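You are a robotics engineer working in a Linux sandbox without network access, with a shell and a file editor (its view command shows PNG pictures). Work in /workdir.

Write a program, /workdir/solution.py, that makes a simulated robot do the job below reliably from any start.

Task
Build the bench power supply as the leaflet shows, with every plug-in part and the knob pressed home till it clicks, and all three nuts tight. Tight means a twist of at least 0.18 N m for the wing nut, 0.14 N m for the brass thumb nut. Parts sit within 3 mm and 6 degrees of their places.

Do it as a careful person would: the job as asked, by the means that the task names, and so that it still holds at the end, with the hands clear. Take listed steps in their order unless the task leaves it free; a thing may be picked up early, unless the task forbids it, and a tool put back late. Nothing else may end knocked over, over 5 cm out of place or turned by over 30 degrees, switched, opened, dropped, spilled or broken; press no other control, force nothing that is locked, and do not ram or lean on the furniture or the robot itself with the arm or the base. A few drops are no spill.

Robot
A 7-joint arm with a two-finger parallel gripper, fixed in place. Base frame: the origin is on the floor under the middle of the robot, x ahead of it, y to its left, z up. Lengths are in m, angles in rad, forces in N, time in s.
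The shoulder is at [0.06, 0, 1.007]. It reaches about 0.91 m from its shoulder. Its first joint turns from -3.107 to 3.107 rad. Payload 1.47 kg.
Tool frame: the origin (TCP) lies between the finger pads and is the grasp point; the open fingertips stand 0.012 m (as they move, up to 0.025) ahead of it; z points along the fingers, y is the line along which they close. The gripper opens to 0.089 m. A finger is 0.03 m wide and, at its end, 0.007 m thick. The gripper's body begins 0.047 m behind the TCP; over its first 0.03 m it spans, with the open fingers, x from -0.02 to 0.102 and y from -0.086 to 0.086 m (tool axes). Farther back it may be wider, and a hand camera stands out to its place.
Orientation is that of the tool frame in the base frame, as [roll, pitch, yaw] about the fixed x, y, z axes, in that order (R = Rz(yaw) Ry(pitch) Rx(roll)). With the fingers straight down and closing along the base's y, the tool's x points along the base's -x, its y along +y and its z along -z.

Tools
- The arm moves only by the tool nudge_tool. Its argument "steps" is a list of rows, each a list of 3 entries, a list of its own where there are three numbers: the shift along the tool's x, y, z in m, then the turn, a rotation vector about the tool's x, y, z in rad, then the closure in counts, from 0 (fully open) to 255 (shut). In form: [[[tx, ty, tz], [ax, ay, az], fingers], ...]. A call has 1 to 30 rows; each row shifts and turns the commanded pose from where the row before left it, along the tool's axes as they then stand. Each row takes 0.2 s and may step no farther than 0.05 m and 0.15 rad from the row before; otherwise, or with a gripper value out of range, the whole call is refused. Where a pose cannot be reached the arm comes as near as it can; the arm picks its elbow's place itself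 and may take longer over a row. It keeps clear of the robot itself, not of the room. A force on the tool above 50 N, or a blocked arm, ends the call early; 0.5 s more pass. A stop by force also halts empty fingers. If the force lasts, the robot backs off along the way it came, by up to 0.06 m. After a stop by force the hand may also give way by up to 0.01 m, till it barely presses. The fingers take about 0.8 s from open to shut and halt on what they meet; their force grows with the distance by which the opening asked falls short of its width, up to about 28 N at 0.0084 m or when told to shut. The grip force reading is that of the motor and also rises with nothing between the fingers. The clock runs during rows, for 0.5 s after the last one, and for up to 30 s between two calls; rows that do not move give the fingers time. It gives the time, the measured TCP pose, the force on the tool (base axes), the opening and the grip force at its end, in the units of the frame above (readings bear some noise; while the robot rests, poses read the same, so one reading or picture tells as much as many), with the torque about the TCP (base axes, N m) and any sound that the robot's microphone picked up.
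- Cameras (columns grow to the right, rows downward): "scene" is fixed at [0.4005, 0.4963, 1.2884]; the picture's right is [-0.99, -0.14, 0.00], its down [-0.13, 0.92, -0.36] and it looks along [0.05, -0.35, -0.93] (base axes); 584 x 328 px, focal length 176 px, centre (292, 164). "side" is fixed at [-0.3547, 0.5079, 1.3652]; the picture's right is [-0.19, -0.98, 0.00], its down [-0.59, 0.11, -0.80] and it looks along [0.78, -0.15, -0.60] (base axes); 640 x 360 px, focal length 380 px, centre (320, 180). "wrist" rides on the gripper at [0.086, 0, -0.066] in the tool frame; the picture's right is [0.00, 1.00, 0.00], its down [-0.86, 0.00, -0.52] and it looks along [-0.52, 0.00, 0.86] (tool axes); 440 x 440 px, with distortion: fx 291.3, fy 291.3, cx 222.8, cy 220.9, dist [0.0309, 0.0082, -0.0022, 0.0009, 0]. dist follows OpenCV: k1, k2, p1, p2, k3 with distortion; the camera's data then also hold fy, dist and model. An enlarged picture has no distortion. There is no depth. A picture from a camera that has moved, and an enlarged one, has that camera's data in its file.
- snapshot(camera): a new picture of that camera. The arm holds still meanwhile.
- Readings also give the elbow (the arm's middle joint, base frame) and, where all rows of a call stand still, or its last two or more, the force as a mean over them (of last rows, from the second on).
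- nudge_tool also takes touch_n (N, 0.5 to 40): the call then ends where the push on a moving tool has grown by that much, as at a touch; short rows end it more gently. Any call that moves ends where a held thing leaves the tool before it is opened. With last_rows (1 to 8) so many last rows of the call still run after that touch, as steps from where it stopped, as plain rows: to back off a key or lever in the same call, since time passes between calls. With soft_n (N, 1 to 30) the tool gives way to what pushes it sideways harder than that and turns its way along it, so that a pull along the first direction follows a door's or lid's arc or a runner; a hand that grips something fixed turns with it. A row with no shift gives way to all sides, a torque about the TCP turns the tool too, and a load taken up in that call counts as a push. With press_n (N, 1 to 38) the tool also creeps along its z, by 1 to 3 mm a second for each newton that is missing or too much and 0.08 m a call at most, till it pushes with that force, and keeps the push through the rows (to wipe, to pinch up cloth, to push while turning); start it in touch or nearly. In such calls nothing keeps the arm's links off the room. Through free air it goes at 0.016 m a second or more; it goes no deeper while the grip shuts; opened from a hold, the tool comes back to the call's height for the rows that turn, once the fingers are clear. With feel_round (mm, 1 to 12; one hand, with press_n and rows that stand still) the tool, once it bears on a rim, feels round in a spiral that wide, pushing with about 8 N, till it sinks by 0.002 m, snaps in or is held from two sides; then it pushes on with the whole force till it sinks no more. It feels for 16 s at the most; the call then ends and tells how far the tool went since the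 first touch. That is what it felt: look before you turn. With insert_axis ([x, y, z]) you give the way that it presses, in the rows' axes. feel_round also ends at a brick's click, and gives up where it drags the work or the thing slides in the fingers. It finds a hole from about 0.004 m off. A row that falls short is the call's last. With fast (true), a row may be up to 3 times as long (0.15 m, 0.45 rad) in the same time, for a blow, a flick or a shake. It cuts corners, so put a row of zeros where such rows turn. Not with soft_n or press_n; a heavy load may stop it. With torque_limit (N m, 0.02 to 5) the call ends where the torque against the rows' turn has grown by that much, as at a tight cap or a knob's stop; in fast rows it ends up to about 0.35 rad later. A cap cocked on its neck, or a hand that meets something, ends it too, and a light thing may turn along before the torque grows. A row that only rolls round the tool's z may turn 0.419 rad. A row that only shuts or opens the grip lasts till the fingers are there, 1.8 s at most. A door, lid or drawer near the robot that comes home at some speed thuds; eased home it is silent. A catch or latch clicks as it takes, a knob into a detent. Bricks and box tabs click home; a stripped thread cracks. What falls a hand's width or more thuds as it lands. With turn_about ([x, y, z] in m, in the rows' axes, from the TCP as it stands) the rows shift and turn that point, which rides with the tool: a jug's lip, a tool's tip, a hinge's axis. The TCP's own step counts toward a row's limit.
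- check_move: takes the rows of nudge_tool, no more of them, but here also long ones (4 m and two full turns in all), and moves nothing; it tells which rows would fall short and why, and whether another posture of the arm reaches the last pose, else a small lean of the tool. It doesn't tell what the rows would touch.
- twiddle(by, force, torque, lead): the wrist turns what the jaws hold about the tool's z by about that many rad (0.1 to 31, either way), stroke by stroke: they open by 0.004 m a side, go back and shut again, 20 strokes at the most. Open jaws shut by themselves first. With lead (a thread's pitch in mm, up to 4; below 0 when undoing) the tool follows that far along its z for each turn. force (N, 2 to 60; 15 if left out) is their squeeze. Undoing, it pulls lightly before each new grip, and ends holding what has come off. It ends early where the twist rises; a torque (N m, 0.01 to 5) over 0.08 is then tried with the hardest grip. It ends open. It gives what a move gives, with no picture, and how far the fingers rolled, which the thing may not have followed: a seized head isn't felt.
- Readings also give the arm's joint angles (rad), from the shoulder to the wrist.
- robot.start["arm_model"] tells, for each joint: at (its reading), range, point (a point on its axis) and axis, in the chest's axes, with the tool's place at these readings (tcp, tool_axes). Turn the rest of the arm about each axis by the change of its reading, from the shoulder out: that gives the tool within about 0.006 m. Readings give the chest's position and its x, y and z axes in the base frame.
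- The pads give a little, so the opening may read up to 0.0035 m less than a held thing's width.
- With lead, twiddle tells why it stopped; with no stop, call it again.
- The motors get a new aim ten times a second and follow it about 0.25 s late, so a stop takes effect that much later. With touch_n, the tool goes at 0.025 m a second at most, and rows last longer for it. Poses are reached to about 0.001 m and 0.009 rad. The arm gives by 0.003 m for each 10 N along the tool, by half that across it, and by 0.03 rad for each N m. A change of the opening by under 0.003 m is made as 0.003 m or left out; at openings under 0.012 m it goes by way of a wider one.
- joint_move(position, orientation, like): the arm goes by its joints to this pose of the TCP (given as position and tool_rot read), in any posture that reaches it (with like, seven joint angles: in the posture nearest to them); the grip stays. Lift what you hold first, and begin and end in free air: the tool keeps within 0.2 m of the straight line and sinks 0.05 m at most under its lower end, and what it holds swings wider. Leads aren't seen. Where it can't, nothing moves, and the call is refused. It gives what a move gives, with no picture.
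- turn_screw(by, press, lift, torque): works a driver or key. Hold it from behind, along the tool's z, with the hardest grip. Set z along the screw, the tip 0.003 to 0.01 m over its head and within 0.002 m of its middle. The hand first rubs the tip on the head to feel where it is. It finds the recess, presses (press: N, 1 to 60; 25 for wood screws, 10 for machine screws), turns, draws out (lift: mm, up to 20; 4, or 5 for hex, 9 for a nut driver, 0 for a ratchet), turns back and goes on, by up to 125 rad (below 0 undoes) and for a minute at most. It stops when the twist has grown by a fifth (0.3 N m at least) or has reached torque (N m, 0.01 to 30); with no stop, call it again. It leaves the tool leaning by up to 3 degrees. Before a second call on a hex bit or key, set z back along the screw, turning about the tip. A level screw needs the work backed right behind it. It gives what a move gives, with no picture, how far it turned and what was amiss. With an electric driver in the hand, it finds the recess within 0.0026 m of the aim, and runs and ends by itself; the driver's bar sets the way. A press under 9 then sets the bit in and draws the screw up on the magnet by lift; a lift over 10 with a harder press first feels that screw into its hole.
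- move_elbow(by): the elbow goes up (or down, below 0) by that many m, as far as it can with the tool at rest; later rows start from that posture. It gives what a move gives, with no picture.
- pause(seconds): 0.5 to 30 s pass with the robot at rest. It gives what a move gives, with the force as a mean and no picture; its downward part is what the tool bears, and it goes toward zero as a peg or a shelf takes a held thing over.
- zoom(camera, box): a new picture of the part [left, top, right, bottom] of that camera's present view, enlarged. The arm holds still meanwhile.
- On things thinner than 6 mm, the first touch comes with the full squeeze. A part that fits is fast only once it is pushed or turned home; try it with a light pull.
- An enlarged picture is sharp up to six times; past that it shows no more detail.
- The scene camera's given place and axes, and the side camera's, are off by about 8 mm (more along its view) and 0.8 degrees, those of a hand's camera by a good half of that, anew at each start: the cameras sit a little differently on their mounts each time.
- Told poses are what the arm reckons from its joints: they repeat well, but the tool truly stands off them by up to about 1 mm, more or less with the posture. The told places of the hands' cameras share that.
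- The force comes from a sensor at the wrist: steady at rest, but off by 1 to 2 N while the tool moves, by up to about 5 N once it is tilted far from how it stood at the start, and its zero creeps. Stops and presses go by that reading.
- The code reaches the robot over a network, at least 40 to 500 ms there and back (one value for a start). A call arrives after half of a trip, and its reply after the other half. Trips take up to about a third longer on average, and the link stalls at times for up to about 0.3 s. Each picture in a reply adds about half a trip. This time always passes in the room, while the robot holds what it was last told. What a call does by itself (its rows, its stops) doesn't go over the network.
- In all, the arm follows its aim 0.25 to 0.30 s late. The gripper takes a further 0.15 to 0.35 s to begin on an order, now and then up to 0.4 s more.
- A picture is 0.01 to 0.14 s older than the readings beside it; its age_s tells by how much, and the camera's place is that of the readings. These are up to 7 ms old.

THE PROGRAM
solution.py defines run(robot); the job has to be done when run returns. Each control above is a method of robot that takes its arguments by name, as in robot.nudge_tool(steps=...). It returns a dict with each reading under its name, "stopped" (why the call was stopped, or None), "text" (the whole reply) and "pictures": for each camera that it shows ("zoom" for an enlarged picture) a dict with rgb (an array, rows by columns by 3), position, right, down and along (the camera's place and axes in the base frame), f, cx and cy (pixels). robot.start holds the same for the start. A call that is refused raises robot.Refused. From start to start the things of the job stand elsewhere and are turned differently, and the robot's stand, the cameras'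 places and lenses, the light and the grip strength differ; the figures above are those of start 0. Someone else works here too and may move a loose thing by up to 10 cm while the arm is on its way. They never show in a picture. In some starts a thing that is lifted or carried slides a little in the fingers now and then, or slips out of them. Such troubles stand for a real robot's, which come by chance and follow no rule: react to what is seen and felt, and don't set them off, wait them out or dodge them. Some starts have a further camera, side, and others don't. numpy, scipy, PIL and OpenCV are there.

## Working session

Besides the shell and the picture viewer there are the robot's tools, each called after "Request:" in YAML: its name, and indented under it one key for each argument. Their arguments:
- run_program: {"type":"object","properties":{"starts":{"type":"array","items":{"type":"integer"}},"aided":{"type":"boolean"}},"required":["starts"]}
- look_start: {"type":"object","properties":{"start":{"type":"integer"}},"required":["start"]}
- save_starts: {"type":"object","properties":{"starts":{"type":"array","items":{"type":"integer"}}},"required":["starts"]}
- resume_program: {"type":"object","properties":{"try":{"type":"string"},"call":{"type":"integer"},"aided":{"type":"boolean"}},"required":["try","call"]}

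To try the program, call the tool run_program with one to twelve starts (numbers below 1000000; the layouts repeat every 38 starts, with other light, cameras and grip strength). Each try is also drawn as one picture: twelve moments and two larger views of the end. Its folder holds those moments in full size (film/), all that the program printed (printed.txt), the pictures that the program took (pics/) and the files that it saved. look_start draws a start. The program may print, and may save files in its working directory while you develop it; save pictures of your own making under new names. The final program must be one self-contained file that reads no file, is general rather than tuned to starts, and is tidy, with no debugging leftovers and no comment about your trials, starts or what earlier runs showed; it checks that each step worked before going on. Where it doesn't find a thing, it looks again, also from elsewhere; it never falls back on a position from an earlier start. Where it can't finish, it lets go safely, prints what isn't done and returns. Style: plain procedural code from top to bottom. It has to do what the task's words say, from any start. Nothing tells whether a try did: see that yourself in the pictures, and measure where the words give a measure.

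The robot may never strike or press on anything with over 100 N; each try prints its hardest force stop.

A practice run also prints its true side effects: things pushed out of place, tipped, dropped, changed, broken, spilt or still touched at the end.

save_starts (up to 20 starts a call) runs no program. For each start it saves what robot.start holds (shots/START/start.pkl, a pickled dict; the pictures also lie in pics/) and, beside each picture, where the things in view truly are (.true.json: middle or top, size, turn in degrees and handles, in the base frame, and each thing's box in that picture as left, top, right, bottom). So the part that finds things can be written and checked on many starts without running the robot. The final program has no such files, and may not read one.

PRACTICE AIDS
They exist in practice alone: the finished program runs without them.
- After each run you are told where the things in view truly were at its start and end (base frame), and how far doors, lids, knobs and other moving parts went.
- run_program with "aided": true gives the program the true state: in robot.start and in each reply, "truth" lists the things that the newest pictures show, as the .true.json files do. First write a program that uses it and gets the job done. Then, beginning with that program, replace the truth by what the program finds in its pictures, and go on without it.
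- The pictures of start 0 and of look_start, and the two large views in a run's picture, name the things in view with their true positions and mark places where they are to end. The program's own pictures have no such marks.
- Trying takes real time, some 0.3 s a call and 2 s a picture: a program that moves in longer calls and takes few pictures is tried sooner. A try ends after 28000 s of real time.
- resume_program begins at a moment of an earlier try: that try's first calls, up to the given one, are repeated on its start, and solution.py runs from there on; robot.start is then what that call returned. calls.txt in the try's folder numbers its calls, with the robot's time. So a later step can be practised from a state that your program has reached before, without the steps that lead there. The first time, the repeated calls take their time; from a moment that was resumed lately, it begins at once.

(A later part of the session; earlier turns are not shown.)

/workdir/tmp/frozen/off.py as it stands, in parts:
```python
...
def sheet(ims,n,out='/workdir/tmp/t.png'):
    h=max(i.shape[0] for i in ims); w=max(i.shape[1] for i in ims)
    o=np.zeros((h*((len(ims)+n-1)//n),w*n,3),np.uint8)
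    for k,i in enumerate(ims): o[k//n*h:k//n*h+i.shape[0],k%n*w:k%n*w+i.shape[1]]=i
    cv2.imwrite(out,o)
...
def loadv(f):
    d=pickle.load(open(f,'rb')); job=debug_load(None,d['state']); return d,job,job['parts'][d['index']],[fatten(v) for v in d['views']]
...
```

```bash
cd /workdir; cat src/h_hand.py; cat src/y_debug.py; cat tmp/lg.sh
```

```text
# ---------------------------------------------------------------- taking and putting down

def creep(job, pose, back, heights, touch=4.0):
    """Closes in on a pose by stages, from the side of back, until the tool touches something.
    Gives how far short of the pose the tool stands, and whether it touched."""
    for height in heights:
        goal = shifted(pose, back * height)
        for _ in range(2):
            before = tool_pose(job)
            stride = np.clip(np.linalg.norm((goal - before)[:3, 3]) / 5, 1.0, 4.0)
            stopped = nudge(job, rows_through(job, [goal], stride), touch_n=touch)
            debug('  creep', height, np.round((tool_pose(job) - goal)[:3, 3], 2), np.round(np.degrees(rotation_vector(tool_pose(job)[:3, :3] @ goal[:3, :3].T)), 2), job['reply']['ft_force'], stopped and stopped[:25])
            if not stopped or height == heights[-1]:
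                break
        if stopped:
            break
        mend_aim(job)
    return float((tool_pose(job) - pose)[:3, 3] @ back), bool(stopped)


def look_closely(job, move):
    """Finds the part anew on the way down to it."""
    part = move['part']
    middle, radius = middle_of(part), part['shape']['radius']
    job['gap'] = move['gaps'][0]
    above = shifted(move['tool'], 25 * move['normal'])
    part['failed'].append(move['tool'][:3, :3])
    go(job, raised(above, HOVER - 25), height_maps(job))
    views = [look(job, middle, radius + 40)]
    travel(job, raised(above, 22))
    views.append(look(job, middle, radius + 12))
    found = find_part(job, part, views, middle[:2] - 35, middle[:2] + 35)
    debug_found('close', job, part, found, views)
    if not convincing(job, part, found, max(0.5, 0.59 - 0.03 * part['misses'])):
        part['misses'] += 1
        lose(part, middle)
        raise Setback(f'the {part["name"]} is not where it was seen')
    part['failed'].pop()
    note_pose(job, part, found['pose'])


def approach(job, part):
    """Brings the hand over the part, or over one in its way; gives the move."""
    move = choose_move(job, part)
    for _ in range(3):
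        debug_move(move)
        look_closely(job, move)
        planned, move = move, choose_move(job, part)
        change = inverse(planned['tool']) @ move['tool']
        if move['part'] is planned['part'] and np.linalg.norm(change[:3, 3]) < 25 and np.trace(change[:3, :3]) > 2.8:
            debug_move(move)
            return move
    part, before = move['part'], move['part']['pose']
    look_closely(job, move)
    if not inside(solids_of([part]), apply(before, part['shape']['hull']), 1.5).all():
        raise Setback(f'the views of the {part["name"]} do not agree')
    part['pose'] = before
    return move


def drag(job, move):
    """Draws a part away from what hems it in, with a light push on its top."""
    part = move['part']
    travel(job, raised(move['tool'], 10))
    short, touched = creep(job, move['tool'], UP, (5, -3), 2.5)
    if touched and short < 3:
        way = job['aim'][:3, :3].T @ (move['end'] - move['tool'])[:3, 3]
        nudge(job, [[(way / 10000).tolist(), [0, 0, 0], counts(0.0)]] * 10, press_n=3)
        part['pose'] = move['pose']
    debug('  dragged', short, touched)
    travel(job, raised(job['aim'], 20), stride=8.0)


def pose_in_hand(shape, before, tool, view, margin):
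    """How a held shape sits between the pads, the share of its edges that agree, and whether it has
    slid. One picture tells little of its distance and pitch, so a slide has to be the better
    account of it by the margin."""
    middle = apply(before, shape['middle'])
    sight = unit(middle - LENS[:3, 3])

    def change(pose, start):
        moved_by = inverse(tool) @ pose @ inverse(start)
        return apply(moved_by, middle) - middle, rotation_vector(moved_by)

    def fitted(start, reaches, firmness):
        def between_pads(pose):
            shift, spin = change(pose, start)
            return np.r_[firmness * shift @ sight, 0.5 * shift[1], spin * (100, 15 * firmness, 100)]

        pose = fit_edges(shape, tool @ start, [view], reaches, belief=between_pads)
        return pose, edge_share(shape, pose, [view])

    def oddness(shift, spin):
        return np.linalg.norm(shift * (0.01, 0.02, 0.005), axis=-1) + 0.15 * spin

    def worth(fit):
        shift, spin = change(fit[0], before)
        return fit[1] - oddness(shift, np.linalg.norm(spin))

    kept, share = max((fitted(before, (reach, 0.6, 0.5, 0.4), 40) for reach in (0.7, 1.5)), key=worth)
    if share < 0.96 - margin:
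        slides = lattice(np.arange(-36, 37) * 0.35, np.arange(-2, 3) * 0.35, np.arange(-4, 5) * 2.5)
        slides = slides @ np.array([np.cross((0, 1, 0), sight), (0, 1, 0), sight])
        pitches = np.arange(-30, 31, 2.0)
        turned = [frame(middle, turn((0, 1, 0), pitch)) @ frame(-middle) @ before for pitch in pitches]
        scores = scan_edges(shape, tool @ turned, slides @ tool[:3, :3].T, view)
        scores = scores / max(scores.max(), 1e-6) - oddness(slides, np.radians(np.abs(pitches))[:, None])
        starts = [before]
        for _ in range(6):
            i, j = np.unravel_index(scores.argmax(), scores.shape)
            starts.append(shifted(turned[i], slides[j]))
            scores[np.ix_(np.abs(pitches - pitches[i]) < 3, np.linalg.norm(slides - slides[j], axis=1) < 1.5)] = -9
        slid = max((fitted(start, (0.8, 0.6, 0.5, 0.4), 0.7) for start in starts), key=worth)
        if worth(slid) > worth((kept, share)) + margin:
            return inverse(tool) @ slid[0], slid[1], True
    return inverse(tool) @ kept, share, False


def check_hold(job, margin=0.08):
    """Measures how the held part sits between the pads, in case it has slid. Gives the view, or
    None if other things hide most of the part."""
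    part, before = job['held'], job['in_hand']
    shape, pose = part['shape'], tool_pose(job) @ before
    middle = apply(pose, shape['middle'])
    view = look(job, middle, shape['radius'] + 14)
    in_the_open = len(outline(shape, pose, view, view['screens'])[0])
    view['screens'] += near(FURNITURE + solids_of(others(job)), (middle + view['camera'][:3, 3]) / 2, 60)
    if len(outline(shape, pose, view, view['screens'])[0]) <= 0.4 * in_the_open:
        debug('  hidden in hand')
        return None
    in_hand, edges, slid = pose_in_hand(job['likeness'], before, tool_pose(job), view, margin)
    debug_found('SLID' if slid else 'held' if margin < 0.1 else 'ref', job, part, dict(pose=tool_pose(job) @ in_hand, edges=edges, colour=0, flat=True), [view], tool_pose(job) @ before, tool_pose(job))
    if edges < 0.45:
        raise Setback(f'the {part["name"]} does not sit in the fingers as it should')
    job.update(in_hand=in_hand, slid=job['slid'] or slid)
    return view


def grip(job, move):
    """Goes down round the part and shuts the fingers; notes how the part looks between them."""
    part, normal, width = move['part'], move['normal'], move['width']
    tool, pose = move['tool'], part['pose']
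    low_wing = part['name'] == 'wing nut' and abs(pose[2, 2]) < 0.7
    top = (apply(pose, part['shape']['corners']) @ normal).max()
    depth = top - (apply(tool, finger_points(width, move['gaps'][0])) @ normal).min()
    job['gap'] = move['gaps'][0]
    travel(job, shifted(tool, normal * (depth + 12)))
    short, touched = creep(job, tool, normal, (depth + 4, 3, -6 if low_wing else 0), 3.0)
    if short > 3:
        raise Setback(f'a finger met something {short:.0f} mm short of the grasp')
    if touched and not low_wing:
        travel(job, shifted(job['aim'], normal))
    gap = set_gap(job, width - part['shape']['squeeze'])
    debug('  grip', width, gap, job['reply']['grip_force'], job['reply']['ft_force'], 'short', round(short, 2), touched)
    if not max(width - 4.5, width / 2) < gap < width + 2.5:
        raise Setback(f'the fingers closed to {gap:.0f} mm instead of {width:.0f} mm')
    job.update(held=part, move=move, likeness=part['shape'], slid=False, in_hand=inverse(tool_pose(job)) @ pose)
    job['in_hand'][1, 3] = (inverse(tool) @ pose)[1, 3]
    view = check_hold(job, 0.22)
    if view:
        job['likeness'] = as_seen(part['shape'], tool_pose(job) @ job['in_hand'], view)


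def draw_out(job, way):
    """Draws the held part away; one that sticks in its holder is eased out with a steady pull."""
    goal = shifted(job['aim'], way * 14)
    if creep(job, goal, -way, (0,), 20.0)[0] > 5:
        nudge(job, still(job, 8), press_n=16, soft_n=3, insert_axis=(job['aim'][:3, :3].T @ way).tolist())
        debug_rep(job, 'pull')
        job['slid'] = True
        if (goal - tool_pose(job))[:3, 3] @ way > 5:
            raise Setback(f'the {job["held"]["name"]} does not come away')


def take(job, move):
    """Grips the part and lifts it clear. If that fails it is left where it is, to be sought anew."""
    part = move['part']
    middle = middle_of(part)
    try:
        grip(job, move)
        draw_out(job, move['normal'])
    except Setback:
        part['failed'].append(move['tool'][:3, :3])
        lose(part, middle)
        job['held'] = None
        set_gap(job, max(move['gaps'][0], job['reply']['finger_gap'] * 1000 + 3))
        raise


def end_of(job, move):
    """The tool's pose that brings the held part, as it now sits, to the goal of the move, and
    how far above that pose the hand has to stop."""
    end, maps = move['pose'] @ inverse(job['in_hand']), height_maps(job)
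    for drop in move['drop'] + np.arange(5.0):
        if np.isfinite(crowding(maps, raised(end, drop + 0.7), move['width'], SLACKS[1])):
            if posture(job, end, 0.0) is not None:
                return end, drop
    raise Setback(f'the {move["part"]["name"]} has slid too far in the fingers')


def release(job, gap):
    """Opens the fingers and lifts them clear of the part."""
    part = job['held']
    part['pose'], job['held'] = tool_pose(job) @ job['in_hand'], None
    set_gap(job, gap)
    top = apply(part['pose'], part['shape']['corners'])[:, 2].max()
    rise = top + 8 - apply(tool_pose(job), finger_points(gap, gap))[:, 2].min()
    travel(job, raised(job['aim'], max(rise, 8)), stride=8.0)


def lay_down(job, move, end):
    """Lowers the held part till it stands on the plate, and lets go of it."""
    part = move['part']
    short, touched = creep(job, end, UP, (5, -6 if job['slid'] else -3))
    debug('  down', round(short, 2), touched)
    if short > (8 if job['slid'] else 4):
        job['felt'].append(rod(60, (0, 45), 'any', at=apply(end @ job['in_hand'], part['shape']['middle'])[:2]))
        raise Setback(f'the {part["name"]} met something {short:.0f} mm above the plate')
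    release(job, move['gaps'][1])
    note_pose(job, part, part['pose'])


def set_down(job, move):
    """Stands or lays the held part on the plate."""
    go(job, raised(move['end'], 18), height_maps(job))
    check_hold(job)
    lay_down(job, move, raised(*end_of(job, move)))


def put_aside(job):
    """Lays the held part on a free spot the way it was taken up, to take it anew."""
    part, move, maps = job['held'], job['move'], height_maps(job)
    goals = holder_goals(part, maps) if in_holder(part['pose']) else []
    goals += resting_goals(job, part, maps, [part['pose'][:3, :3]], 'shift', 0.3)
    ends = np.array([raised(goal['pose'], goal['drop']) for goal in goals]).reshape(-1, 4, 4) @ inverse(job['in_hand'])
    risks = (np.minimum(crowding(maps, ends, move['width'], SLACKS[0]), 1) + [goal['risk'] for goal in goals]
             - 0.01 * np.sum(ends[:, :3, :3] * tool_pose(job)[:3, :3], (1, 2)))
    for i in np.argsort(risks):
        if strain(job, ends[i], {}) < 0.2:
            aside = dict(move, **goals[i], end=ends[i], gaps=[move['width'] + 2 * SLACKS[0]] * 2)
            if aside['purpose'] == 'hold':
                return put_in_holder(job, aside)
            go(job, raised(ends[i], 30), maps)
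            return lay_down(job, aside, ends[i])
    raise Setback('there is no free spot to put it on')


import pickle, time, zlib, base64
LOGF, SHOTS, CALLS = [], [], [0]
np.set_printoptions(suppress=True, precision=2, linewidth=200)
def debug(*a):
    if not LOGF: LOGF.append(open('log.txt', 'w'))
    print('%4d' % CALLS[0], *a, file=LOGF[0], flush=True)
def slim(v):
    return {k: x for k, x in v.items() if k in ('rgb', 'f', 'told', 'camera', 'centre', 'screens', 'range')}
class Counted:
    def __init__(self, robot): self.r = robot; self.start = robot.start; self.Refused = robot.Refused
    def __getattr__(self, name):
        def call(**k):
            CALLS[0] += 1
            r = getattr(self.r, name)(**k)
            with open('calls_full.txt', 'a') as f: print(CALLS[0], name, {a: (b if a != 'steps' else len(b)) for a, b in k.items()}, '\n   ', ' | '.join(r['text'].split('\n')), file=f)
            return r
        return call
def debug_lean(t):
    return '%d%s' % (degrees_between(t[:3, 2], -UP), 'h' if t[2, 0] > 0.05 else 'l' if t[2, 0] < -0.05 else '')
def debug_move(m):
    debug(' move', m['part']['name'], m['purpose'], '%.2f' % m['risk'], debug_lean(m['tool']), debug_lean(m['end']), 'w', m['width'], 'drop', m['drop'], m['gaps'], 'tcp in part', apply(inverse(m['part']['pose']), m['tool'][:3, 3]), 'to', m['pose'][:3, 3])
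def debug_rep(job, tag):
    r = job['reply']; t = tool_pose(job)
    debug('  ', tag, (t @ job['in_hand'] if job['held'] else t)[:3, 3], 'aim', (job['aim'] - t)[:3, 3], r['ft_force'], r['wrist_torque'], r['finger_gap'], [l[:60] for l in r['text'].split('\n')[10:] if not l.startswith(('chest', 'joint', 'elbow'))])
def debug_shot(tag, view, shape, pose, screens=(), whole=True):
    size = 220
    c, d = project(view, apply(pose, shape['middle'])); h = shape['radius'] * 1.3 * view['f'] / d
    if whole: c, h = np.array([220, 220]), 220
    k = size / 2 / h; M = np.array([[k, 0, size / 2 - k * c[0]], [0, k, size / 2 - k * c[1]]])
    im = cv2.warpAffine(np.ascontiguousarray(view['rgb'][..., ::-1]), M, (size, size), flags=cv2.INTER_CUBIC)
    pts = outline(shape, pose, view, [*screens, *view['screens']])[1]
    for p in project(view, apply(pose, pts))[0] * k + M[:, 2]:
        cv2.circle(im, tuple(np.round(p).astype(int).tolist()), 0, (255, 0, 255) if shape.get('colour') not in ('purple', 'red', 'rubber') else (0, 255, 0), -1)
    t = '%d %s' % (CALLS[0], tag); cv2.putText(im, t, (2, 11), 0, 0.4, (0, 0, 0), 2); cv2.putText(im, t, (2, 11), 0, 0.4, (0, 255, 255), 1)
    SHOTS.append(1); cv2.imwrite('s%03d_%s.jpg' % (len(SHOTS), tag.split()[0].split('*')[0]), im, [1, 92])
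def debug_found(tag, job, part, found, views, before=None, axes=None):
    if found is None: return debug(' ', tag, part['name'], 'NONE')
    pose = found['pose']; before = part['pose'] if before is None else before; m = apply(pose, part['shape']['middle'])
    A = np.eye(3) if axes is None else axes[:3, :3]
    change = '' if before is None else ((m - apply(before, part['shape']['middle'])) @ A, np.degrees(rotation_vector(pose[:3, :3] @ before[:3, :3].T)) @ A)
    debug(' ', tag, part['name'], 'c%.2f e%.2f' % (found['colour'], found['edges']), '' if found['flat'] else 'LEAN', m, 'up', pose[2, :3], *change)
    vs = sorted(seeing(views, m), key=lambda v: -v['f'] / v['range'] if tag != 'survey' else np.abs(project(v, m)[0] - 220).max())
    if vs: debug_shot('%s %.2f %.2f' % (tag, found['colour'], found['edges']), vs[0], part['shape'], pose, whole=False)
    if tag not in ('survey', 'review') and (found['edges'] < 0.7 or KEEP): pickle.dump(dict(views=[slim(v) for v in views], state=debug_state(job), index=[p is part for p in job['parts']].index(True), found=found, before=before, tool=tool_pose(job)), open('v%04d_%s.pkl' % (CALLS[0], tag.split('*')[0]), 'wb'))
def debug_state(job):
    s = {k: v for k, v in job.items() if k not in ('robot', 'move', 'parts', 'held', 'sockets', 'holders', 'ground', 'skyline', 'floor', 'lens', 'reply', 'likeness')}
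    s['likeness_edges'] = job['likeness']['edges'] if job['held'] else None
    s['lens'] = dict({k: v for k, v in job['lens'].items() if k in ('f', 'cx', 'cy')}, rgb=np.zeros((440, 1), 'u1'))
    s['reply'] = {k: v for k, v in job['reply'].items() if k != 'pictures'}
    s['parts'] = [{k: p[k] for k in p if k not in ('shape', 'seat', 'entry', 'fixing')} for p in job['parts']]
    s['held'] = next((i for i, p in enumerate(job['parts']) if p is job['held']), None)
    s['move'] = job.get('move') and dict(job['move'], part=None)
    return s
T0 = time.time()
def debug_save(job, tag=''):
    debug('CHECKPOINT', tag, 'clock %.0f cpu %.0f real %.0f mem %d' % (job['reply']['clock'], time.process_time(), time.time() - T0, __import__('resource').getrusage(0).ru_maxrss // 1024)); pickle.dump(debug_state(job), open('c%04d.pkl' % CALLS[0], 'wb'))
def debug_load(robot, s):
    if isinstance(s, str): s = pickle.loads(zlib.decompress(base64.b64decode(s)))
    ground = draw_heights(np.full(MAP_SIZE, DESK_TOP, 'f4'), GROUND + FURNITURE)
    job = dict(s, robot=robot, parts=make_parts(), sockets=make_shape(SOCKETS, 2.5, 3000), holders=make_shape(HOLDERS, 2.0, 1500), ground=ground, skyline=widen(ground, 45))
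    for p, q in zip(job['parts'], s['parts']): p.update(q)
    job['held'] = None if s['held'] is None else job['parts'][s['held']]; job['floor'] = floor_of(job); job.setdefault('tool', told_pose(job['reply'])); job.setdefault('felt', []); job.setdefault('clicks', 0)
    if job.get('move'): job['move']['part'] = job['held']
    if job['held']: job['likeness'] = dict(job['held']['shape'], edges=s['likeness_edges']) if 'likeness_edges' in s else job['held']['shape']
    return job
STATE = None
KEEP = False
#!/bin/bash
# lg.sh RUN FROM TO [exclude-regex] [width]
awk -v a=$2 -v b=$3 '$1>=a && $1<=b' /workdir/runs/$1/log.txt | grep -v -E "${4:-creep|review}" | sed -E 's/\[ +/[/g; s/ +\]/]/g; s/ +/ /g; s/tcp in part/@/; s/\. /. /g' | cut -c1-${5:-150}
```

```bash
cd /workdir; sed -n 283,326p src/d_find.py; cd tmp; for r in 030_start28 030_start30 030_start25 030_start23 030_start29 030_start26; do echo == $r; grep -n SETBACK ../runs/$r/log.txt | cut -c1-140; done
```

```text
def laid_flat(job, shape, pose, eye):
    """The pose, levelled and moved along the line of sight till it lies on the bare ground."""
    middle, side = apply(pose, shape['middle']), pose[:3, np.abs(pose[2, :3]).argmax()]
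    axes = swing(side * np.sign(side[2]) + 1e-9, UP) @ pose[:3, :3]
    height = height_at(job['ground'], middle) - ((shape['corners'] - shape['middle']) @ axes[2]).min()
    return frame(eye + (middle - eye) * (height - eye[2]) / (middle - eye)[2], axes) @ frame(-shape['middle'])


def floor_of(job):
    """The height of the fixed things and the fitted parts, narrowed and widened a little."""
    heights = draw_heights(job['ground'].copy(), fixtures(job) + solids_of(p for p in job['parts'] if p['done']))
    return -widen(-heights, 1.5), widen(heights, 1.5)


def near(solids, point, distance):
    return [s for s in solids if np.max(s['normals'] @ point - s['offsets']) < distance]


def screens_round(job, part, point):
    return near(FURNITURE + fixtures(job) + solids_of(others(job, part)), point, 45)


def rate(job, part, pose, views, flat=True):
    """What merit() makes of the part once it has been fitted from this rough pose."""
    middle = apply(pose, part['shape']['middle'])
    return refine(part['shape'], pose, seeing(views, middle) or views, job['floor'],
                  screens_round(job, part, middle), flat)


def expect_others(job, part, views):
    known = fixtures(job) + solids_of(others(job, part)) + FURNITURE
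    for view in views:
        expect(job, view, known)


def find_part(job, part, views, low, high):
    """The best pose of a part within the bounds, as merit() gives it, or None."""
    shape, found = part['shape'], []
    expect_others(job, part, views)
    for number, place in enumerate(likely_places(shape, views, job['floor'], low, high)):
        found += [(score, (number, side), pose)
                  for score, side, pose in flat_poses(shape, place, seeing(views, place) or views, job['floor'])]
    found.sort(key=lambda f: -f[0])
    chosen, tried = [], []
== 030_start28
199: 328 SETBACK capacitor the capacitor slipped out of the fingers 
386: 626 SETBACK white relay the white relay slipped out of the fingers 
586: 942 SETBACK spacer the spacer is not seen on its seat 
599: 963 SETBACK spacer the spacer is not seen on its seat 
612: 984 SETBACK spacer the spacer is not seen on its seat 
626:1005 SETBACK spacer the spacer is not seen on its seat 
== 030_start30
570: 914 SETBACK meter panel the meter panel slipped out of the fingers 
582: 945 SETBACK meter panel the views of the meter panel do not agree 
592: 966 SETBACK meter panel the views of the meter panel do not agree 
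599: 977 SETBACK meter panel the meter panel is not where it was seen 
610:1098 SETBACK meter panel the meter panel is nowhere to be seen 
700:1245 SETBACK thumb nut the thumb nut slipped out of the fingers 
== 030_start25
355: 568 SETBACK white relay the white relay is not where it was seen 
593: 968 SETBACK meter panel the views of the meter panel do not agree 
620:1007 SETBACK meter panel the meter panel is not seen on its seat 
747:1214 SETBACK knob the knob slipped out of the fingers 
== 030_start23
318: 529 SETBACK regulator card the regulator card is not where it was seen 
565: 990 SETBACK meter panel the meter panel is not where it was seen 
659:1149 SETBACK thumb nut the thumb nut slipped out of the fingers 
== 030_start29
121: 199 SETBACK wing nut the wing nut slipped out of the fingers 
184: 305 SETBACK wing nut the wing nut stands 8 mm above its seat 
194: 323 SETBACK wing nut the fingers closed to 14 mm on the wing nut 
== 030_start26
347: 559 SETBACK white relay the white relay does not sit in the fingers as it should 
472: 752 SETBACK red fuse the fingers closed to 0 mm instead of 29 mm 
```

```bash
cd /workdir/tmp; ./lg.sh 030_start28 905 1060 'creep|review' 170; ls ../runs/030_start28/ | grep -E '^v(09|10)'
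```

```text
 906 CHECKPOINT red fuse clock 1533 cpu 146 real 2705 mem 318
 906 move spacer mount 0.01 0 0 w 14 drop 0.0 [21. 21.] @ [0. 0. 29.92] to [-74.5 100.3 11.98]
 912 close spacer c0.82 e0.87 [292.83 -41.18 17.57] up [-0. -0. 1.] [0.02 -0.09 0.02] [0. 0. -0.13]
 912 move spacer mount 0.01 0 0 w 14 drop 0.0 [21. 21.] @ [0. 0. 29.92] to [-74.5 100.3 11.98]
 917 grip 14 14.0 28.1 [0.4, 0.5, -0.1] short 0.03 False
 918 ref spacer c0.00 e0.84 [292.79 -40.92 17.95] up [-0. 0. 1.] [-0.43 -0.07 -0.47] [-0.02 -0. -0.]
 922 held spacer c0.00 e0.97 [-75.04 100.65 87.83] up [0. -0. 1.] [0.05 0.1 0.05] [-0.01 0. -0.]
 923 local [-0.36 -0.13 -0.56] [-0. 0. -0.04] 650 722
 929 press 9 {'feel_round': 2.0} [-74.61 99.16 12.3] aim [0. 0. 0.] [0.5, 0.6, 0.6] [-0.03, 0.1, -0.01] 0.014 ['the tool went since the first touch: [-0.0009, -0.0014, -0
 930 ease [-74.55 99.29 12.3] aim [-0.07 -0.07 0.] [-0.1, -0.3, 2.5] [-0.04, 0.09, -0.01] 0.014 []
 930 in 0 0.88 drop 0.0 [0.11 -0.86]
 934 seat spacer c-0.69 e0.36 [-74.48 100.26 58.45] up [-0. 0. 1.] [0.02 -0.04 0.07] [0.02 0.01 2.14]
 934 rise 28.97
 938 seat spacer c-0.65 e0.46 [-74.44 100.11 48.53] up [-0. 0. 1.] [0.07 -0.19 0.15] [0.15 0.04 2.57]
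 938 rise 19.05
 942 seat spacer c-0.68 e0.48 [-74.43 100.21 46.77] up [-0. 0. 1.] [0.08 -0.09 -0.01] [0.05 0.08 2.11]
 942 rise 17.29
 942 SETBACK spacer the spacer is not seen on its seat 
 942 CHECKPOINT setback clock 1592 cpu 149 real 2824 mem 318
 953 seat spacer c-0.45 e0.86 [-74.86 99.22 29.41] up [0. 0.01 1.] [-0.36 -1.08 0.63] [0.34 -0.13 1.09]
 953 rise -0.07
 953 search spacer NONE
 953 search spacer c0.20 e0.54 LEAN [-207.9 -95.4 1.87] up [0. 0.93 -0.37]
 955 seat spacer c-0.53 e0.43 [-74.54 100.36 43.46] up [0. -0. 1.] [-0.03 0.06 -0.12] [-0.05 -0.01 -0.38]
 955 rise 13.98
 959 seat spacer c-0.55 e0.46 [-74.37 100.06 42.77] up [-0. 0. 1.] [0.13 -0.24 -0.01] [0.21 0.14 4.23]
 959 rise 13.29
 963 seat spacer c-0.64 e0.50 [-74.39 100.06 42.8] up [-0. 0. 1.] [0.11 -0.24 0.02] [0.21 0.12 2.92]
 963 rise 13.32
 963 SETBACK spacer the spacer is not seen on its seat 
 963 CHECKPOINT setback clock 1624 cpu 153 real 2895 mem 318
 974 seat spacer c-0.56 e0.84 [-75.02 100.01 31.88] up [0.01 0. 1.] [-0.51 -0.28 1.1] [0.07 -0.32 0.73]
 974 rise 2.4
 974 search spacer NONE
 974 search spacer c0.32 e0.44 [-268.78 -85.11 -4.04] up [0. 1. 0.]
 976 seat spacer c-0.41 e0.43 [-74.57 100.28 43.99] up [0. 0. 1.] [-0.07 -0.02 0.01] [0.04 -0.07 -1.46]
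 976 rise 14.51
 980 seat spacer c-0.51 e0.48 [-74.39 100.12 43.02] up [-0. 0. 1.] [0.11 -0.18 0.24] [0.19 0.11 2.54]
 980 rise 13.54
 984 seat spacer c-0.60 e0.52 [-74.39 100.11 42.91] up [-0. 0. 1.] [0.11 -0.19 0.13] [0.17 0.09 1.18]
 984 rise 13.43
 984 SETBACK spacer the spacer is not seen on its seat 
 984 CHECKPOINT setback clock 1655 cpu 156 real 2961 mem 318
 995 seat spacer c-0.44 e0.86 [-74.93 99.36 29.36] up [-0. 0. 1.] [-0.43 -0.94 0.18] [0.23 0.01 -0.95]
 995 rise -0.12
 995 search spacer NONE
 995 search spacer c0.29 e0.39 LEAN [-262.63 -93.12 0.49] up [-0.15 0.95 0.28]
 997 seat spacer c-0.57 e0.50 [-74.5 100.23 28.08] up [-0. 0. 1.] [-0. -0.07 0.1] [0.06 0.01 -0.26]
 997 rise -1.4
1001 seat spacer c-0.59 e0.50 [-74.46 100.24 43.55] up [-0. 0. 1.] [0.04 -0.06 -0.03] [0.05 0.05 1.03]
1001 rise 14.07
1005 seat spacer c-0.66 e0.53 [-74.43 100.21 43.44] up [-0. 0. 1.] [0.07 -0.09 -0.14] [0.07 0.07 -0.01]
1005 rise 13.96
1005 SETBACK spacer the spacer is not seen on its seat 
1005 CHECKPOINT setback clock 1686 cpu 161 real 3025 mem 318
1016 seat spacer c-0.43 e0.76 [-74.6 99.6 28.59] up [0.01 0.01 1.] [-0.1 -0.7 0.61] [0.4 -0.29 -1.06]
1016 rise -0.89
1016 search spacer NONE
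1016 search spacer c0.31 e0.35 [-214.52 -87.6 -4.04] up [-0. 1. -0.]
1018 seat spacer c-0.27 e0.70 [-74.53 99.93 27.38] up [0. 0.01 1.] [-0.02 -0.37 -1.] [0.39 -0.03 -5.3]
1018 rise -2.1
1022 seat spacer c-0.37 e0.71 [-74.56 99.57 29.03] up [0. 0.01 1.] [-0.05 -0.73 0.65] [0.61 -0.15 2.21]
1022 rise -0.45
1022 CHECKPOINT spacer clock 1710 cpu 166 real 3071 mem 318
1022 move spacer mount 0.01 0 0 w 14 drop 0.0 [21. 21.] @ [0. 0. 29.92] to [75.5 100.17 12.]
1028 close spacer c0.87 e0.88 [280.74 104.04 17.56] up [-0. -0. 1.] [0.8 0. 0.01] [-0. 0. 3.17]
1028 move spacer mount 0.01 0 0 w 14 drop 0.0 [21. 21.] @ [0. 0. 29.92] to [75.5 100.17 12.]
1033 grip 14 13.2 27.9 [0.0, 0.4, 0.3] short -0.59 False
1034 ref spacer c0.00 e0.86 [280.66 103.9 17.62] up [-0. -0. 1.] [-0.18 0.08 -0.2] [-0. 0. -0.]
1040 held spacer c0.00 e0.96 [75.2 100.03 88.65] up [-0. -0. 1.] [0.01 0.05 0.01] [0. 0. -0.]
1041 local [-0.23 -0.04 -0.13] [-0. 0. -0.03] 844 934
1045 in 0 -1.66 drop 0.0 [0.14 -0.08]
1049 seat spacer c-0.58 e0.89 [75.47 100.08 28.89] up [-0. 0. 1.] [-0.02 -0.09 0.09] [0.03 0.05 4.]
1049 rise -0.61
1049 CHECKPOINT spacer clock 1754 cpu 169 real 3173 mem 318
1049 move meter panel mount 0.01 0 0 w 40 drop 0.0 [47. 47.] @ [0. 0. 22.98] to [0.49 100.23 46.99]
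1055 close meter panel c0.34 e0.84 [-43.12 -0.01 18.58] up [-0. 0. 1.] [-43.85 0.87 5.89] [-0.08 -0.02 179.93]
1055 move meter panel mount 0.03 0 0 w 40 drop 0.0 [47. 47.] @ [-0. -0. 26.43] to [0.49 100.23 46.99]
1060 close meter panel c0.56 e0.60 LEAN [4.97 0.46 15.14] up [-0.06 0.02 1.] [48.09 0.47 -3.51] [-5.49 2.02 -179.54]
1060 move meter panel mount 0.01 3h 0 w 40 drop 0.0 [47. 47.] @ [0. 0. 22.98] to [0.49 100.23 46.99]
v0934_seat.pkl
v0938_seat.pkl
v0942_seat.pkl
v0953_search.pkl
v0955_seat.pkl
v0959_seat.pkl
v0963_seat.pkl
v0974_search.pkl
v0976_seat.pkl
v0980_seat.pkl
v0984_seat.pkl
v0995_search.pkl
v0997_seat.pkl
v1001_seat.pkl
v1005_seat.pkl
v1016_search.pkl
v1060_close.pkl
v1065_close.pkl
```

```bash
cd /workdir/tmp; cat off.py | head -80; cat sh.py; cat ../src/c_edges.py
```

```text
# offline helpers
import sys,pickle,glob,json,time,os,numpy as np,cv2
sys.path.insert(0,'/workdir')
import solution as S
from solution import *
np.set_printoptions(suppress=True,precision=2,linewidth=170)
class R: pass
def fatten(v):
    return dict(v)
def mkjob(s):
    r=R(); r.start=pickle.load(open(f'/workdir/shots/{s%38 if s%38<20 else 0}/start.pkl','rb')); return new_job(r)
def overlay(view,items,scale=2,screens=()):
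    im=cv2.resize(view['rgb'][...,::-1],None,fx=scale,fy=scale,interpolation=cv2.INTER_CUBIC)
    for shape,pose,*col in items:
        seen,pts=outline(shape,pose,view,screens)
        for p in (project(view,apply(pose,pts))[0]+0.5)*scale-0.5:
            cv2.circle(im,tuple(np.round(p).astype(int)),0 if scale<3 else 1,col[0] if col else (255,0,255),-1)
    return im
def crop(view,shape,pose,size=150,r=None):
    c,d=project(view,apply(pose,shape['middle'])); h=(r or shape['radius']*1.35)*view['f']/d; k=size/2/h
    M=np.array([[k,0,size/2-k*c[0]],[0,k,size/2-k*c[1]]])
    im=cv2.warpAffine(np.ascontiguousarray(view['rgb'][...,::-1]),M,(size,size),flags=cv2.INTER_CUBIC)
    seen,pts=outline(shape,pose,view)
    for p in project(view,apply(pose,pts))[0]*k+M[:,2]:
        cv2.circle(im,tuple(np.round(p).astype(int)),0,(255,0,255) if shape.get('colour') not in('purple','red') else (0,255,0),-1)
    return im
def sheet(ims,n,out='/workdir/tmp/t.png'):
    h=max(i.shape[0] for i in ims); w=max(i.shape[1] for i in ims)
    o=np.zeros((h*((len(ims)+n-1)//n),w*n,3),np.uint8)
    for k,i in enumerate(ims): o[k//n*h:k//n*h+i.shape[0],k%n*w:k%n*w+i.shape[1]]=i
    cv2.imwrite(out,o)
def label(im,t,y=11):
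    cv2.putText(im,t,(2,y),0,0.38,(0,0,0),2); cv2.putText(im,t,(2,y),0,0.38,(0,255,255),1); return im
def picview(job,path,gap=89,dist=300.):
    d=json.load(open(path[:-4]+'.json')); d['rgb']=cv2.imread(path)[...,::-1].copy()
    axes=Rotation.from_matrix(np.array([d['right'],d['down'],d['along']]).T).as_matrix()
    tool=frame(np.array(d['position'])*1000,axes)@inverse(frame((85.7,0.9,-67.3),LENS[:3,:3]))
    job['reply']=dict(position=tool[:3,3]/1000,tool_rot=Rotation.from_matrix(tool[:3,:3]).as_euler('xyz'),finger_gap=gap/1000)
    return make_view(job,d,dist)
def loadv(f):
    d=pickle.load(open(f,'rb')); job=debug_load(None,d['state']); return d,job,job['parts'][d['index']],[fatten(v) for v in d['views']]
def old(v):
    R=np.array(v['R']); R=R if R[2,2]<0 and abs(np.linalg.det(R)-1)<.01 else R
    return fatten(dict(rgb=v['rgb'],f=v['f'],centre=np.array([v['cx'],v['cy']])-0.5,camera=frame(v['c'],R),screens=[],range=200.))
import re
def loadc(run,call):
    "job at the last checkpoint <= call"
    cs=sorted(glob.glob(f'/workdir/runs/{run}/c[0-9]*.pkl')); cs=[c for c in cs if int(c[-8:-4])<=call]
    return debug_load(None,pickle.load(open(cs[-1],'rb')))
def zmap(run):
    calls=[int(l.split()[0]) for l in open(f'/workdir/runs/{run}/calls_full.txt') if re.match(r'\d+ zoom',l)]
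    pics=sorted(glob.glob(f'/workdir/runs/{run}/pics/*_zoom.png'),key=lambda p:int(os.path.basename(p).split('_')[0]))
    return dict(zip(calls,pics[len(pics)-len(calls):] if len(pics)>len(calls) else pics))
def calltext(run):
    L=open(f'/workdir/runs/{run}/calls_full.txt').read().split('\n'); return {int(a.split()[0]):(a,b) for a,b in zip(L[::2],L[1::2])}
def zooms(run,a,b): return [k for k in zmap(run) if a<=k<=b]
def callview(job,run,call,target=None):
    L=calltext(run); k=call
    while k not in L or 'finger_gap' not in L[k][1]: k-=1
    g=lambda n: json.loads(re.search(n+r': (\[.*?\]|\S+)',L[k][1])[1])
    job['reply']=dict(position=g('position'),tool_rot=g('tool_rot'),finger_gap=g('finger_gap')); job['reply']['joint angles']=g('joint angles')
    job['tool']=shifted(told_pose(job['reply']),job['offset'])
    p=zmap(run)[call][:-4]; d=json.load(open(p+'.json')); d['rgb']=cv2.imread(p+'.png')[...,::-1].copy()
    job['tool']=shifted(job['tool'],np.array(d['position'])*1000-apply(job['tool'],LENS[:3,3]))
    v=make_view(job,d,450.)
    if target is not None: v['range']=float(np.linalg.norm(v['camera'][:3,3]-target))
    return v
import sys,glob,cv2,numpy as np
# sh.py RUN [tagfilter] [from] [to] : contact sheet of the debug shots
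run=sorted(glob.glob('/workdir/runs/'+sys.argv[1]+'*'))[0]; tags=sys.argv[2].split(',') if len(sys.argv)>2 else ['']
fs=[f for f in sorted(glob.glob(run+'/s*.jpg')) if any(t in f.split('/')[-1] for t in tags)]
fs=fs[int(sys.argv[3]) if len(sys.argv)>3 else 0:int(sys.argv[4]) if len(sys.argv)>4 else None]
ims=[cv2.imread(f) for f in fs]; n=min(8,len(ims)); o=np.zeros((220*((len(ims)+n-1)//n),220*n,3),'u1')
for k,i in enumerate(ims): o[k//n*220:k//n*220+220,k%n*220:k%n*220+220]=i
cv2.imwrite('/workdir/tmp/t.png',o)


# ---------------------------------------------------------------- fitting a shape to edges

def project(view, points):
    """Pixels and depths of points of the bench frame."""
    local = (points - view['camera'][:3, 3]) @ view['camera'][:3, :3]
    depth = np.maximum(local[..., 2], 1.0)
    return local[..., :2] * (view['f'] / depth)[..., None] + view['centre'], depth


def within(view, pixels, border=0):
    height, width = view['rgb'].shape[:2]
    return ((pixels >= border) & (pixels <= np.array([width, height]) - 1 - border)).all(-1)


def blurred(picture, blur=0.7):
    return cv2.GaussianBlur(picture.astype('f4'), (0, 0), blur)


def colours_along(view, lines, blur):
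    """The picture's colours at the pixels of these lines."""
    pixels = np.clip(lines, 0, np.array(view['rgb'].shape[1::-1]) - 1).astype('f4')
    (left, top), (right, bottom) = (np.maximum(ends, 0).astype(int)
                                    for ends in (pixels.min((0, 1)) - 5, pixels.max((0, 1)) + 7))
    patch = blurred(view['rgb'][top:bottom, left:right], blur)
    return cv2.remap(patch, pixels - np.array([left, top], 'f4'), None, cv2.INTER_LINEAR,
                     borderMode=cv2.BORDER_REPLICATE)


def outline(shape, pose, view, screens=()):
    """The shape's edge points that the view sees: indices, places in the shape's frame."""
    rows = shape['edges']
    eye = apply(inverse(pose), view['camera'][:3, 3])
    rays = unit(eye - rows[:, :3])
    first, second, fillet = rows[:, 6:9], rows[:, 9:12], rows[:, 12:13]
    facing_a, facing_b = np.sum(rays * first, 1), np.sum(rays * second, 1)
    bend = np.sum(first * second, 1)
    rim = facing_a * facing_b < 0
    crease = (np.minimum(facing_a, facing_b) > 0.12) & (bend < 0.85)
    end_on = np.abs(np.sum(rays * rows[:, 3:6], 1)) > 0.97
    outward = unit(np.cross(rows[:, 3:6], rays))
    outward *= np.sign(np.sum(outward * (first + second), 1))[:, None]
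    outward[~rim] = unit(first + second)[~rim]
    points = rows[:, :3] + rows[:, 14:17] + fillet * (outward - (first + second) / (1 + bend)[:, None])
    seen = np.where((rim | crease) & ~end_on)[0]
    seen = seen[within(view, project(view, apply(pose, points[seen]))[0], 4)]
    seen = seen[~hidden(shape['solids'], rows[seen, :3], eye)]
    seen = seen[~hidden(screens, apply(pose, rows[seen, :3]), view['camera'][:3, 3])]
    return seen, points[seen]


def match_edges(shape, pose, view, reach, screens=()):
    """For each edge point, the nearest clear edge of the picture within reach (mm)."""
    seen, points = outline(shape, pose, view, screens)
    if len(seen) == 0:
        return None
    pixels, depth = project(view, apply(pose, points))
    ahead = project(view, apply(pose, points + shape['edges'][seen, 3:6]))[0] - pixels
    scale = view['f'] / np.median(depth)
    along = unit(ahead)
    across = along[:, ::-1] * [-1, 1]
    span = max(2.5, reach * scale)
    pitch = max(0.7, span / 14)
    steps = np.arange(-int(span / pitch) - 2, int(span / pitch) + 3) * pitch
    line = pixels[:, None] + across[:, None] * steps[None, :, None]
    lines = np.vstack([line + along[:, None] * side for side in np.array([-1, 0, 1]) * max(1.2, 0.3 * scale)])
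    profile = sum(np.split(colours_along(view, lines, 1.6 if pitch > 1.5 else 0.7), 3)) / 3
    slope = np.linalg.norm(profile[:, 2:] - profile[:, :-2], axis=2) / (2 * pitch)
    left, middle, right = slope[:, :-2], slope[:, 1:-1], slope[:, 2:]
    strength = middle / (middle + 6.0) * ((middle >= left) & (middle > right) & (middle > 1.5))
    best = np.argmax(strength * np.exp(-0.5 * (steps[2:-2] / (0.75 * span)) ** 2), 1)
    left, middle, right, strength = (a[np.arange(len(best)), best]
                                     for a in (left, middle, right, strength))
    fraction = 0.5 * (left - right) / np.minimum(left - 2 * middle + right, -1e-6)
    offset = steps[2:-2][best] + np.clip(fraction, -0.5, 0.5) * pitch
    return dict(view=view, seen=seen, points=points, across=across, scale=scale,
                found=pixels + across * offset[:, None], strength=strength,
                length=shape['edges'][seen, 13] * np.linalg.norm(ahead, axis=1) / scale)


def misfit(match, pose):
    """How far (mm) the edges found lie beside the edges of the shape at this pose."""
    pixels = project(match['view'], apply(pose, match['points']))[0]
    return np.sum((pixels - match['found']) * match['across'], 1) / match['scale']


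def solve(errors, weights, size, reach, prior):
    """Robust Gauss-Newton; prior(x) gives extra errors that are not down-weighted."""
    x = np.zeros(size)
    probes = np.eye(size) * 1e-5
    error, extra = errors(x), prior(x)
    slopes = np.array([errors(p) - error for p in probes]).T / 1e-5
    extra_slopes = np.array([prior(p) - extra for p in probes]).T / 1e-5
    for width in (1.0, 0.6, 0.4, 0.3, 0.25):
        w = weights / (1 + ((error + slopes @ x) / (width * reach)) ** 2) ** 2
        x = -np.linalg.solve(slopes.T @ (slopes * w[:, None]) + extra_slopes.T @ extra_slopes,
                             slopes.T @ (w * error) + extra_slopes.T @ extra)
    return x


def fit_edges(shape, pose, views, reaches=(2.5, 1.5, 1.0, 0.6, 0.5), screens=(), belief=None):
    """Refines a pose; belief(pose) gives errors for what else is known about it."""
    damping = np.array([1, 1, 1, 10, 10, 10]) * 0.25
    for reach in reaches:
        matches = [match_edges(shape, pose, v, reach, [*screens, *v['screens']]) for v in views]
        matches = [m for m in matches if m]
        if not matches:
            break
        step = solve(
            lambda x: np.concatenate([misfit(m, pose @ twist(x)) for m in matches]),
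            np.concatenate([m['strength'] * m['length'] for m in matches]), 6, reach,
            lambda x: np.r_[x * damping, belief(pose @ twist(x)) if belief else []])
        pose = pose @ twist(step)
    return pose


def edge_support(shape, pose, views, screens=()):
    """The length (mm) of the shape's edges that the views confirm, and the length in view."""
    confirmed = total = 0.0
    for view in views:
        m = match_edges(shape, pose, view, 0.6, [*screens, *view['screens']])
        if m:
            near = np.exp(-0.5 * (misfit(m, pose) / max(0.3, 0.8 / m['scale'])) ** 2)
            confirmed += np.sum(m['length'] * near * np.minimum(1, m['strength'] / 0.4))
            total += m['length'].sum()
    return confirmed, total


def edge_share(shape, pose, views, screens=()):
    confirmed, length = edge_support(shape, pose, views, screens)
    return confirmed / (length + 1)


def as_seen(shape, pose, view):
    """The shape with its edges moved to where the view shows them; faint ones count for less."""
    match, rows = match_edges(shape, pose, view, 0.6, view['screens']), shape['edges'].copy()
    clear = match['strength'] > 0.3
    depth = project(view, apply(pose, match['points']))[1]
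    offsets = -misfit(match, pose) * match['scale'] * depth / view['f'] * clear
    rows[match['seen'], 14:17] += offsets[:, None] * match['across'] @ view['camera'][:3, :2].T @ pose[:3, :3]
    rows[match['seen'][~clear], 13] *= 0.3
    return dict(shape, edges=rows)


def scan_edges(shape, poses, shifts, view, screens=()):
    """For each pose and each shift of it, how well the shape's outline lies on edges of the picture."""
    across, down = (cv2.Sobel(blurred(view['rgb']), -1, *order) / 8 for order in ((1, 0), (0, 1)))
    slopes = [np.linalg.norm(across * np.cos(a) + down * np.sin(a), axis=2) for a in np.arange(8) * np.pi / 8]
    ridges = np.array([s / (s + 5) - cv2.GaussianBlur(s / (s + 5), (0, 0), 5) for s in slopes])
    scores = np.zeros((len(poses), len(shifts)))
    for row, pose in zip(scores, poses):
        seen, points = outline(shape, pose, view, [*screens, *view['screens']])
        seen, points = seen[::len(seen) // 160 + 1], points[::len(seen) // 160 + 1]
        ahead = np.subtract(*(project(view, apply(pose, points + k * shape['edges'][seen, 3:6]))[0] for k in (1, 0)))
        way = np.round(np.arctan2(-ahead[:, 0], ahead[:, 1]) * 8 / np.pi).astype(int) % 8
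        length = shape['edges'][seen, 13] * np.linalg.norm(ahead, axis=1)
        pixels = (project(view, apply(pose, points) + shifts[:, None])[0] + 0.5).astype(int)
        x, y = np.moveaxis(np.clip(pixels, 0, np.array(ridges.shape[:0:-1]) - 1), 2, 0)
        row[:] = ridges[way, y, x] @ length / (length.sum() + 1)
    return scores
```

```bash
cd /workdir/tmp; cat > q7.py <<'E'
from off import *
ims=[]
d,job,part,views=loadv('/workdir/runs/030_start28/v0942_seat.pkl')
for v in views:
    ims.append(cv2.resize(v['rgb'][...,::-1],(400,400)))
d,job,part,views=loadv('/workdir/runs/030_start28/v1005_seat.pkl')
for v in views:
    ims.append(cv2.resize(v['rgb'][...,::-1],(400,400)))
sheet(ims,3)
E
python q7.py; grep -i spacer ../runs/030_start28/printed.txt | head; ls ../runs/030_start28 | grep -v -E '^(v|s|c)[0-9]'; grep -n -i -E "spacer|Spacer" ../src/b_models.py
```

```text
spacer: the spacer is not seen on its seat
spacer: the spacer is not seen on its seat
spacer: the spacer is not seen on its seat
spacer: the spacer is not seen on its seat
calls.txt
calls_full.txt
film
film.png
log.txt
pics
printed.txt
solution.py
85:    'spacer': kind([rod(14, (0, 35), 'white', 0.7), hole(5.8, 0), hole(5.8, 35)], 'white', 0,
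113:    ('spacer', (-75, 100, 12), 'slide', 47), ('spacer', (75, 100, 12), 'slide', 47),
```

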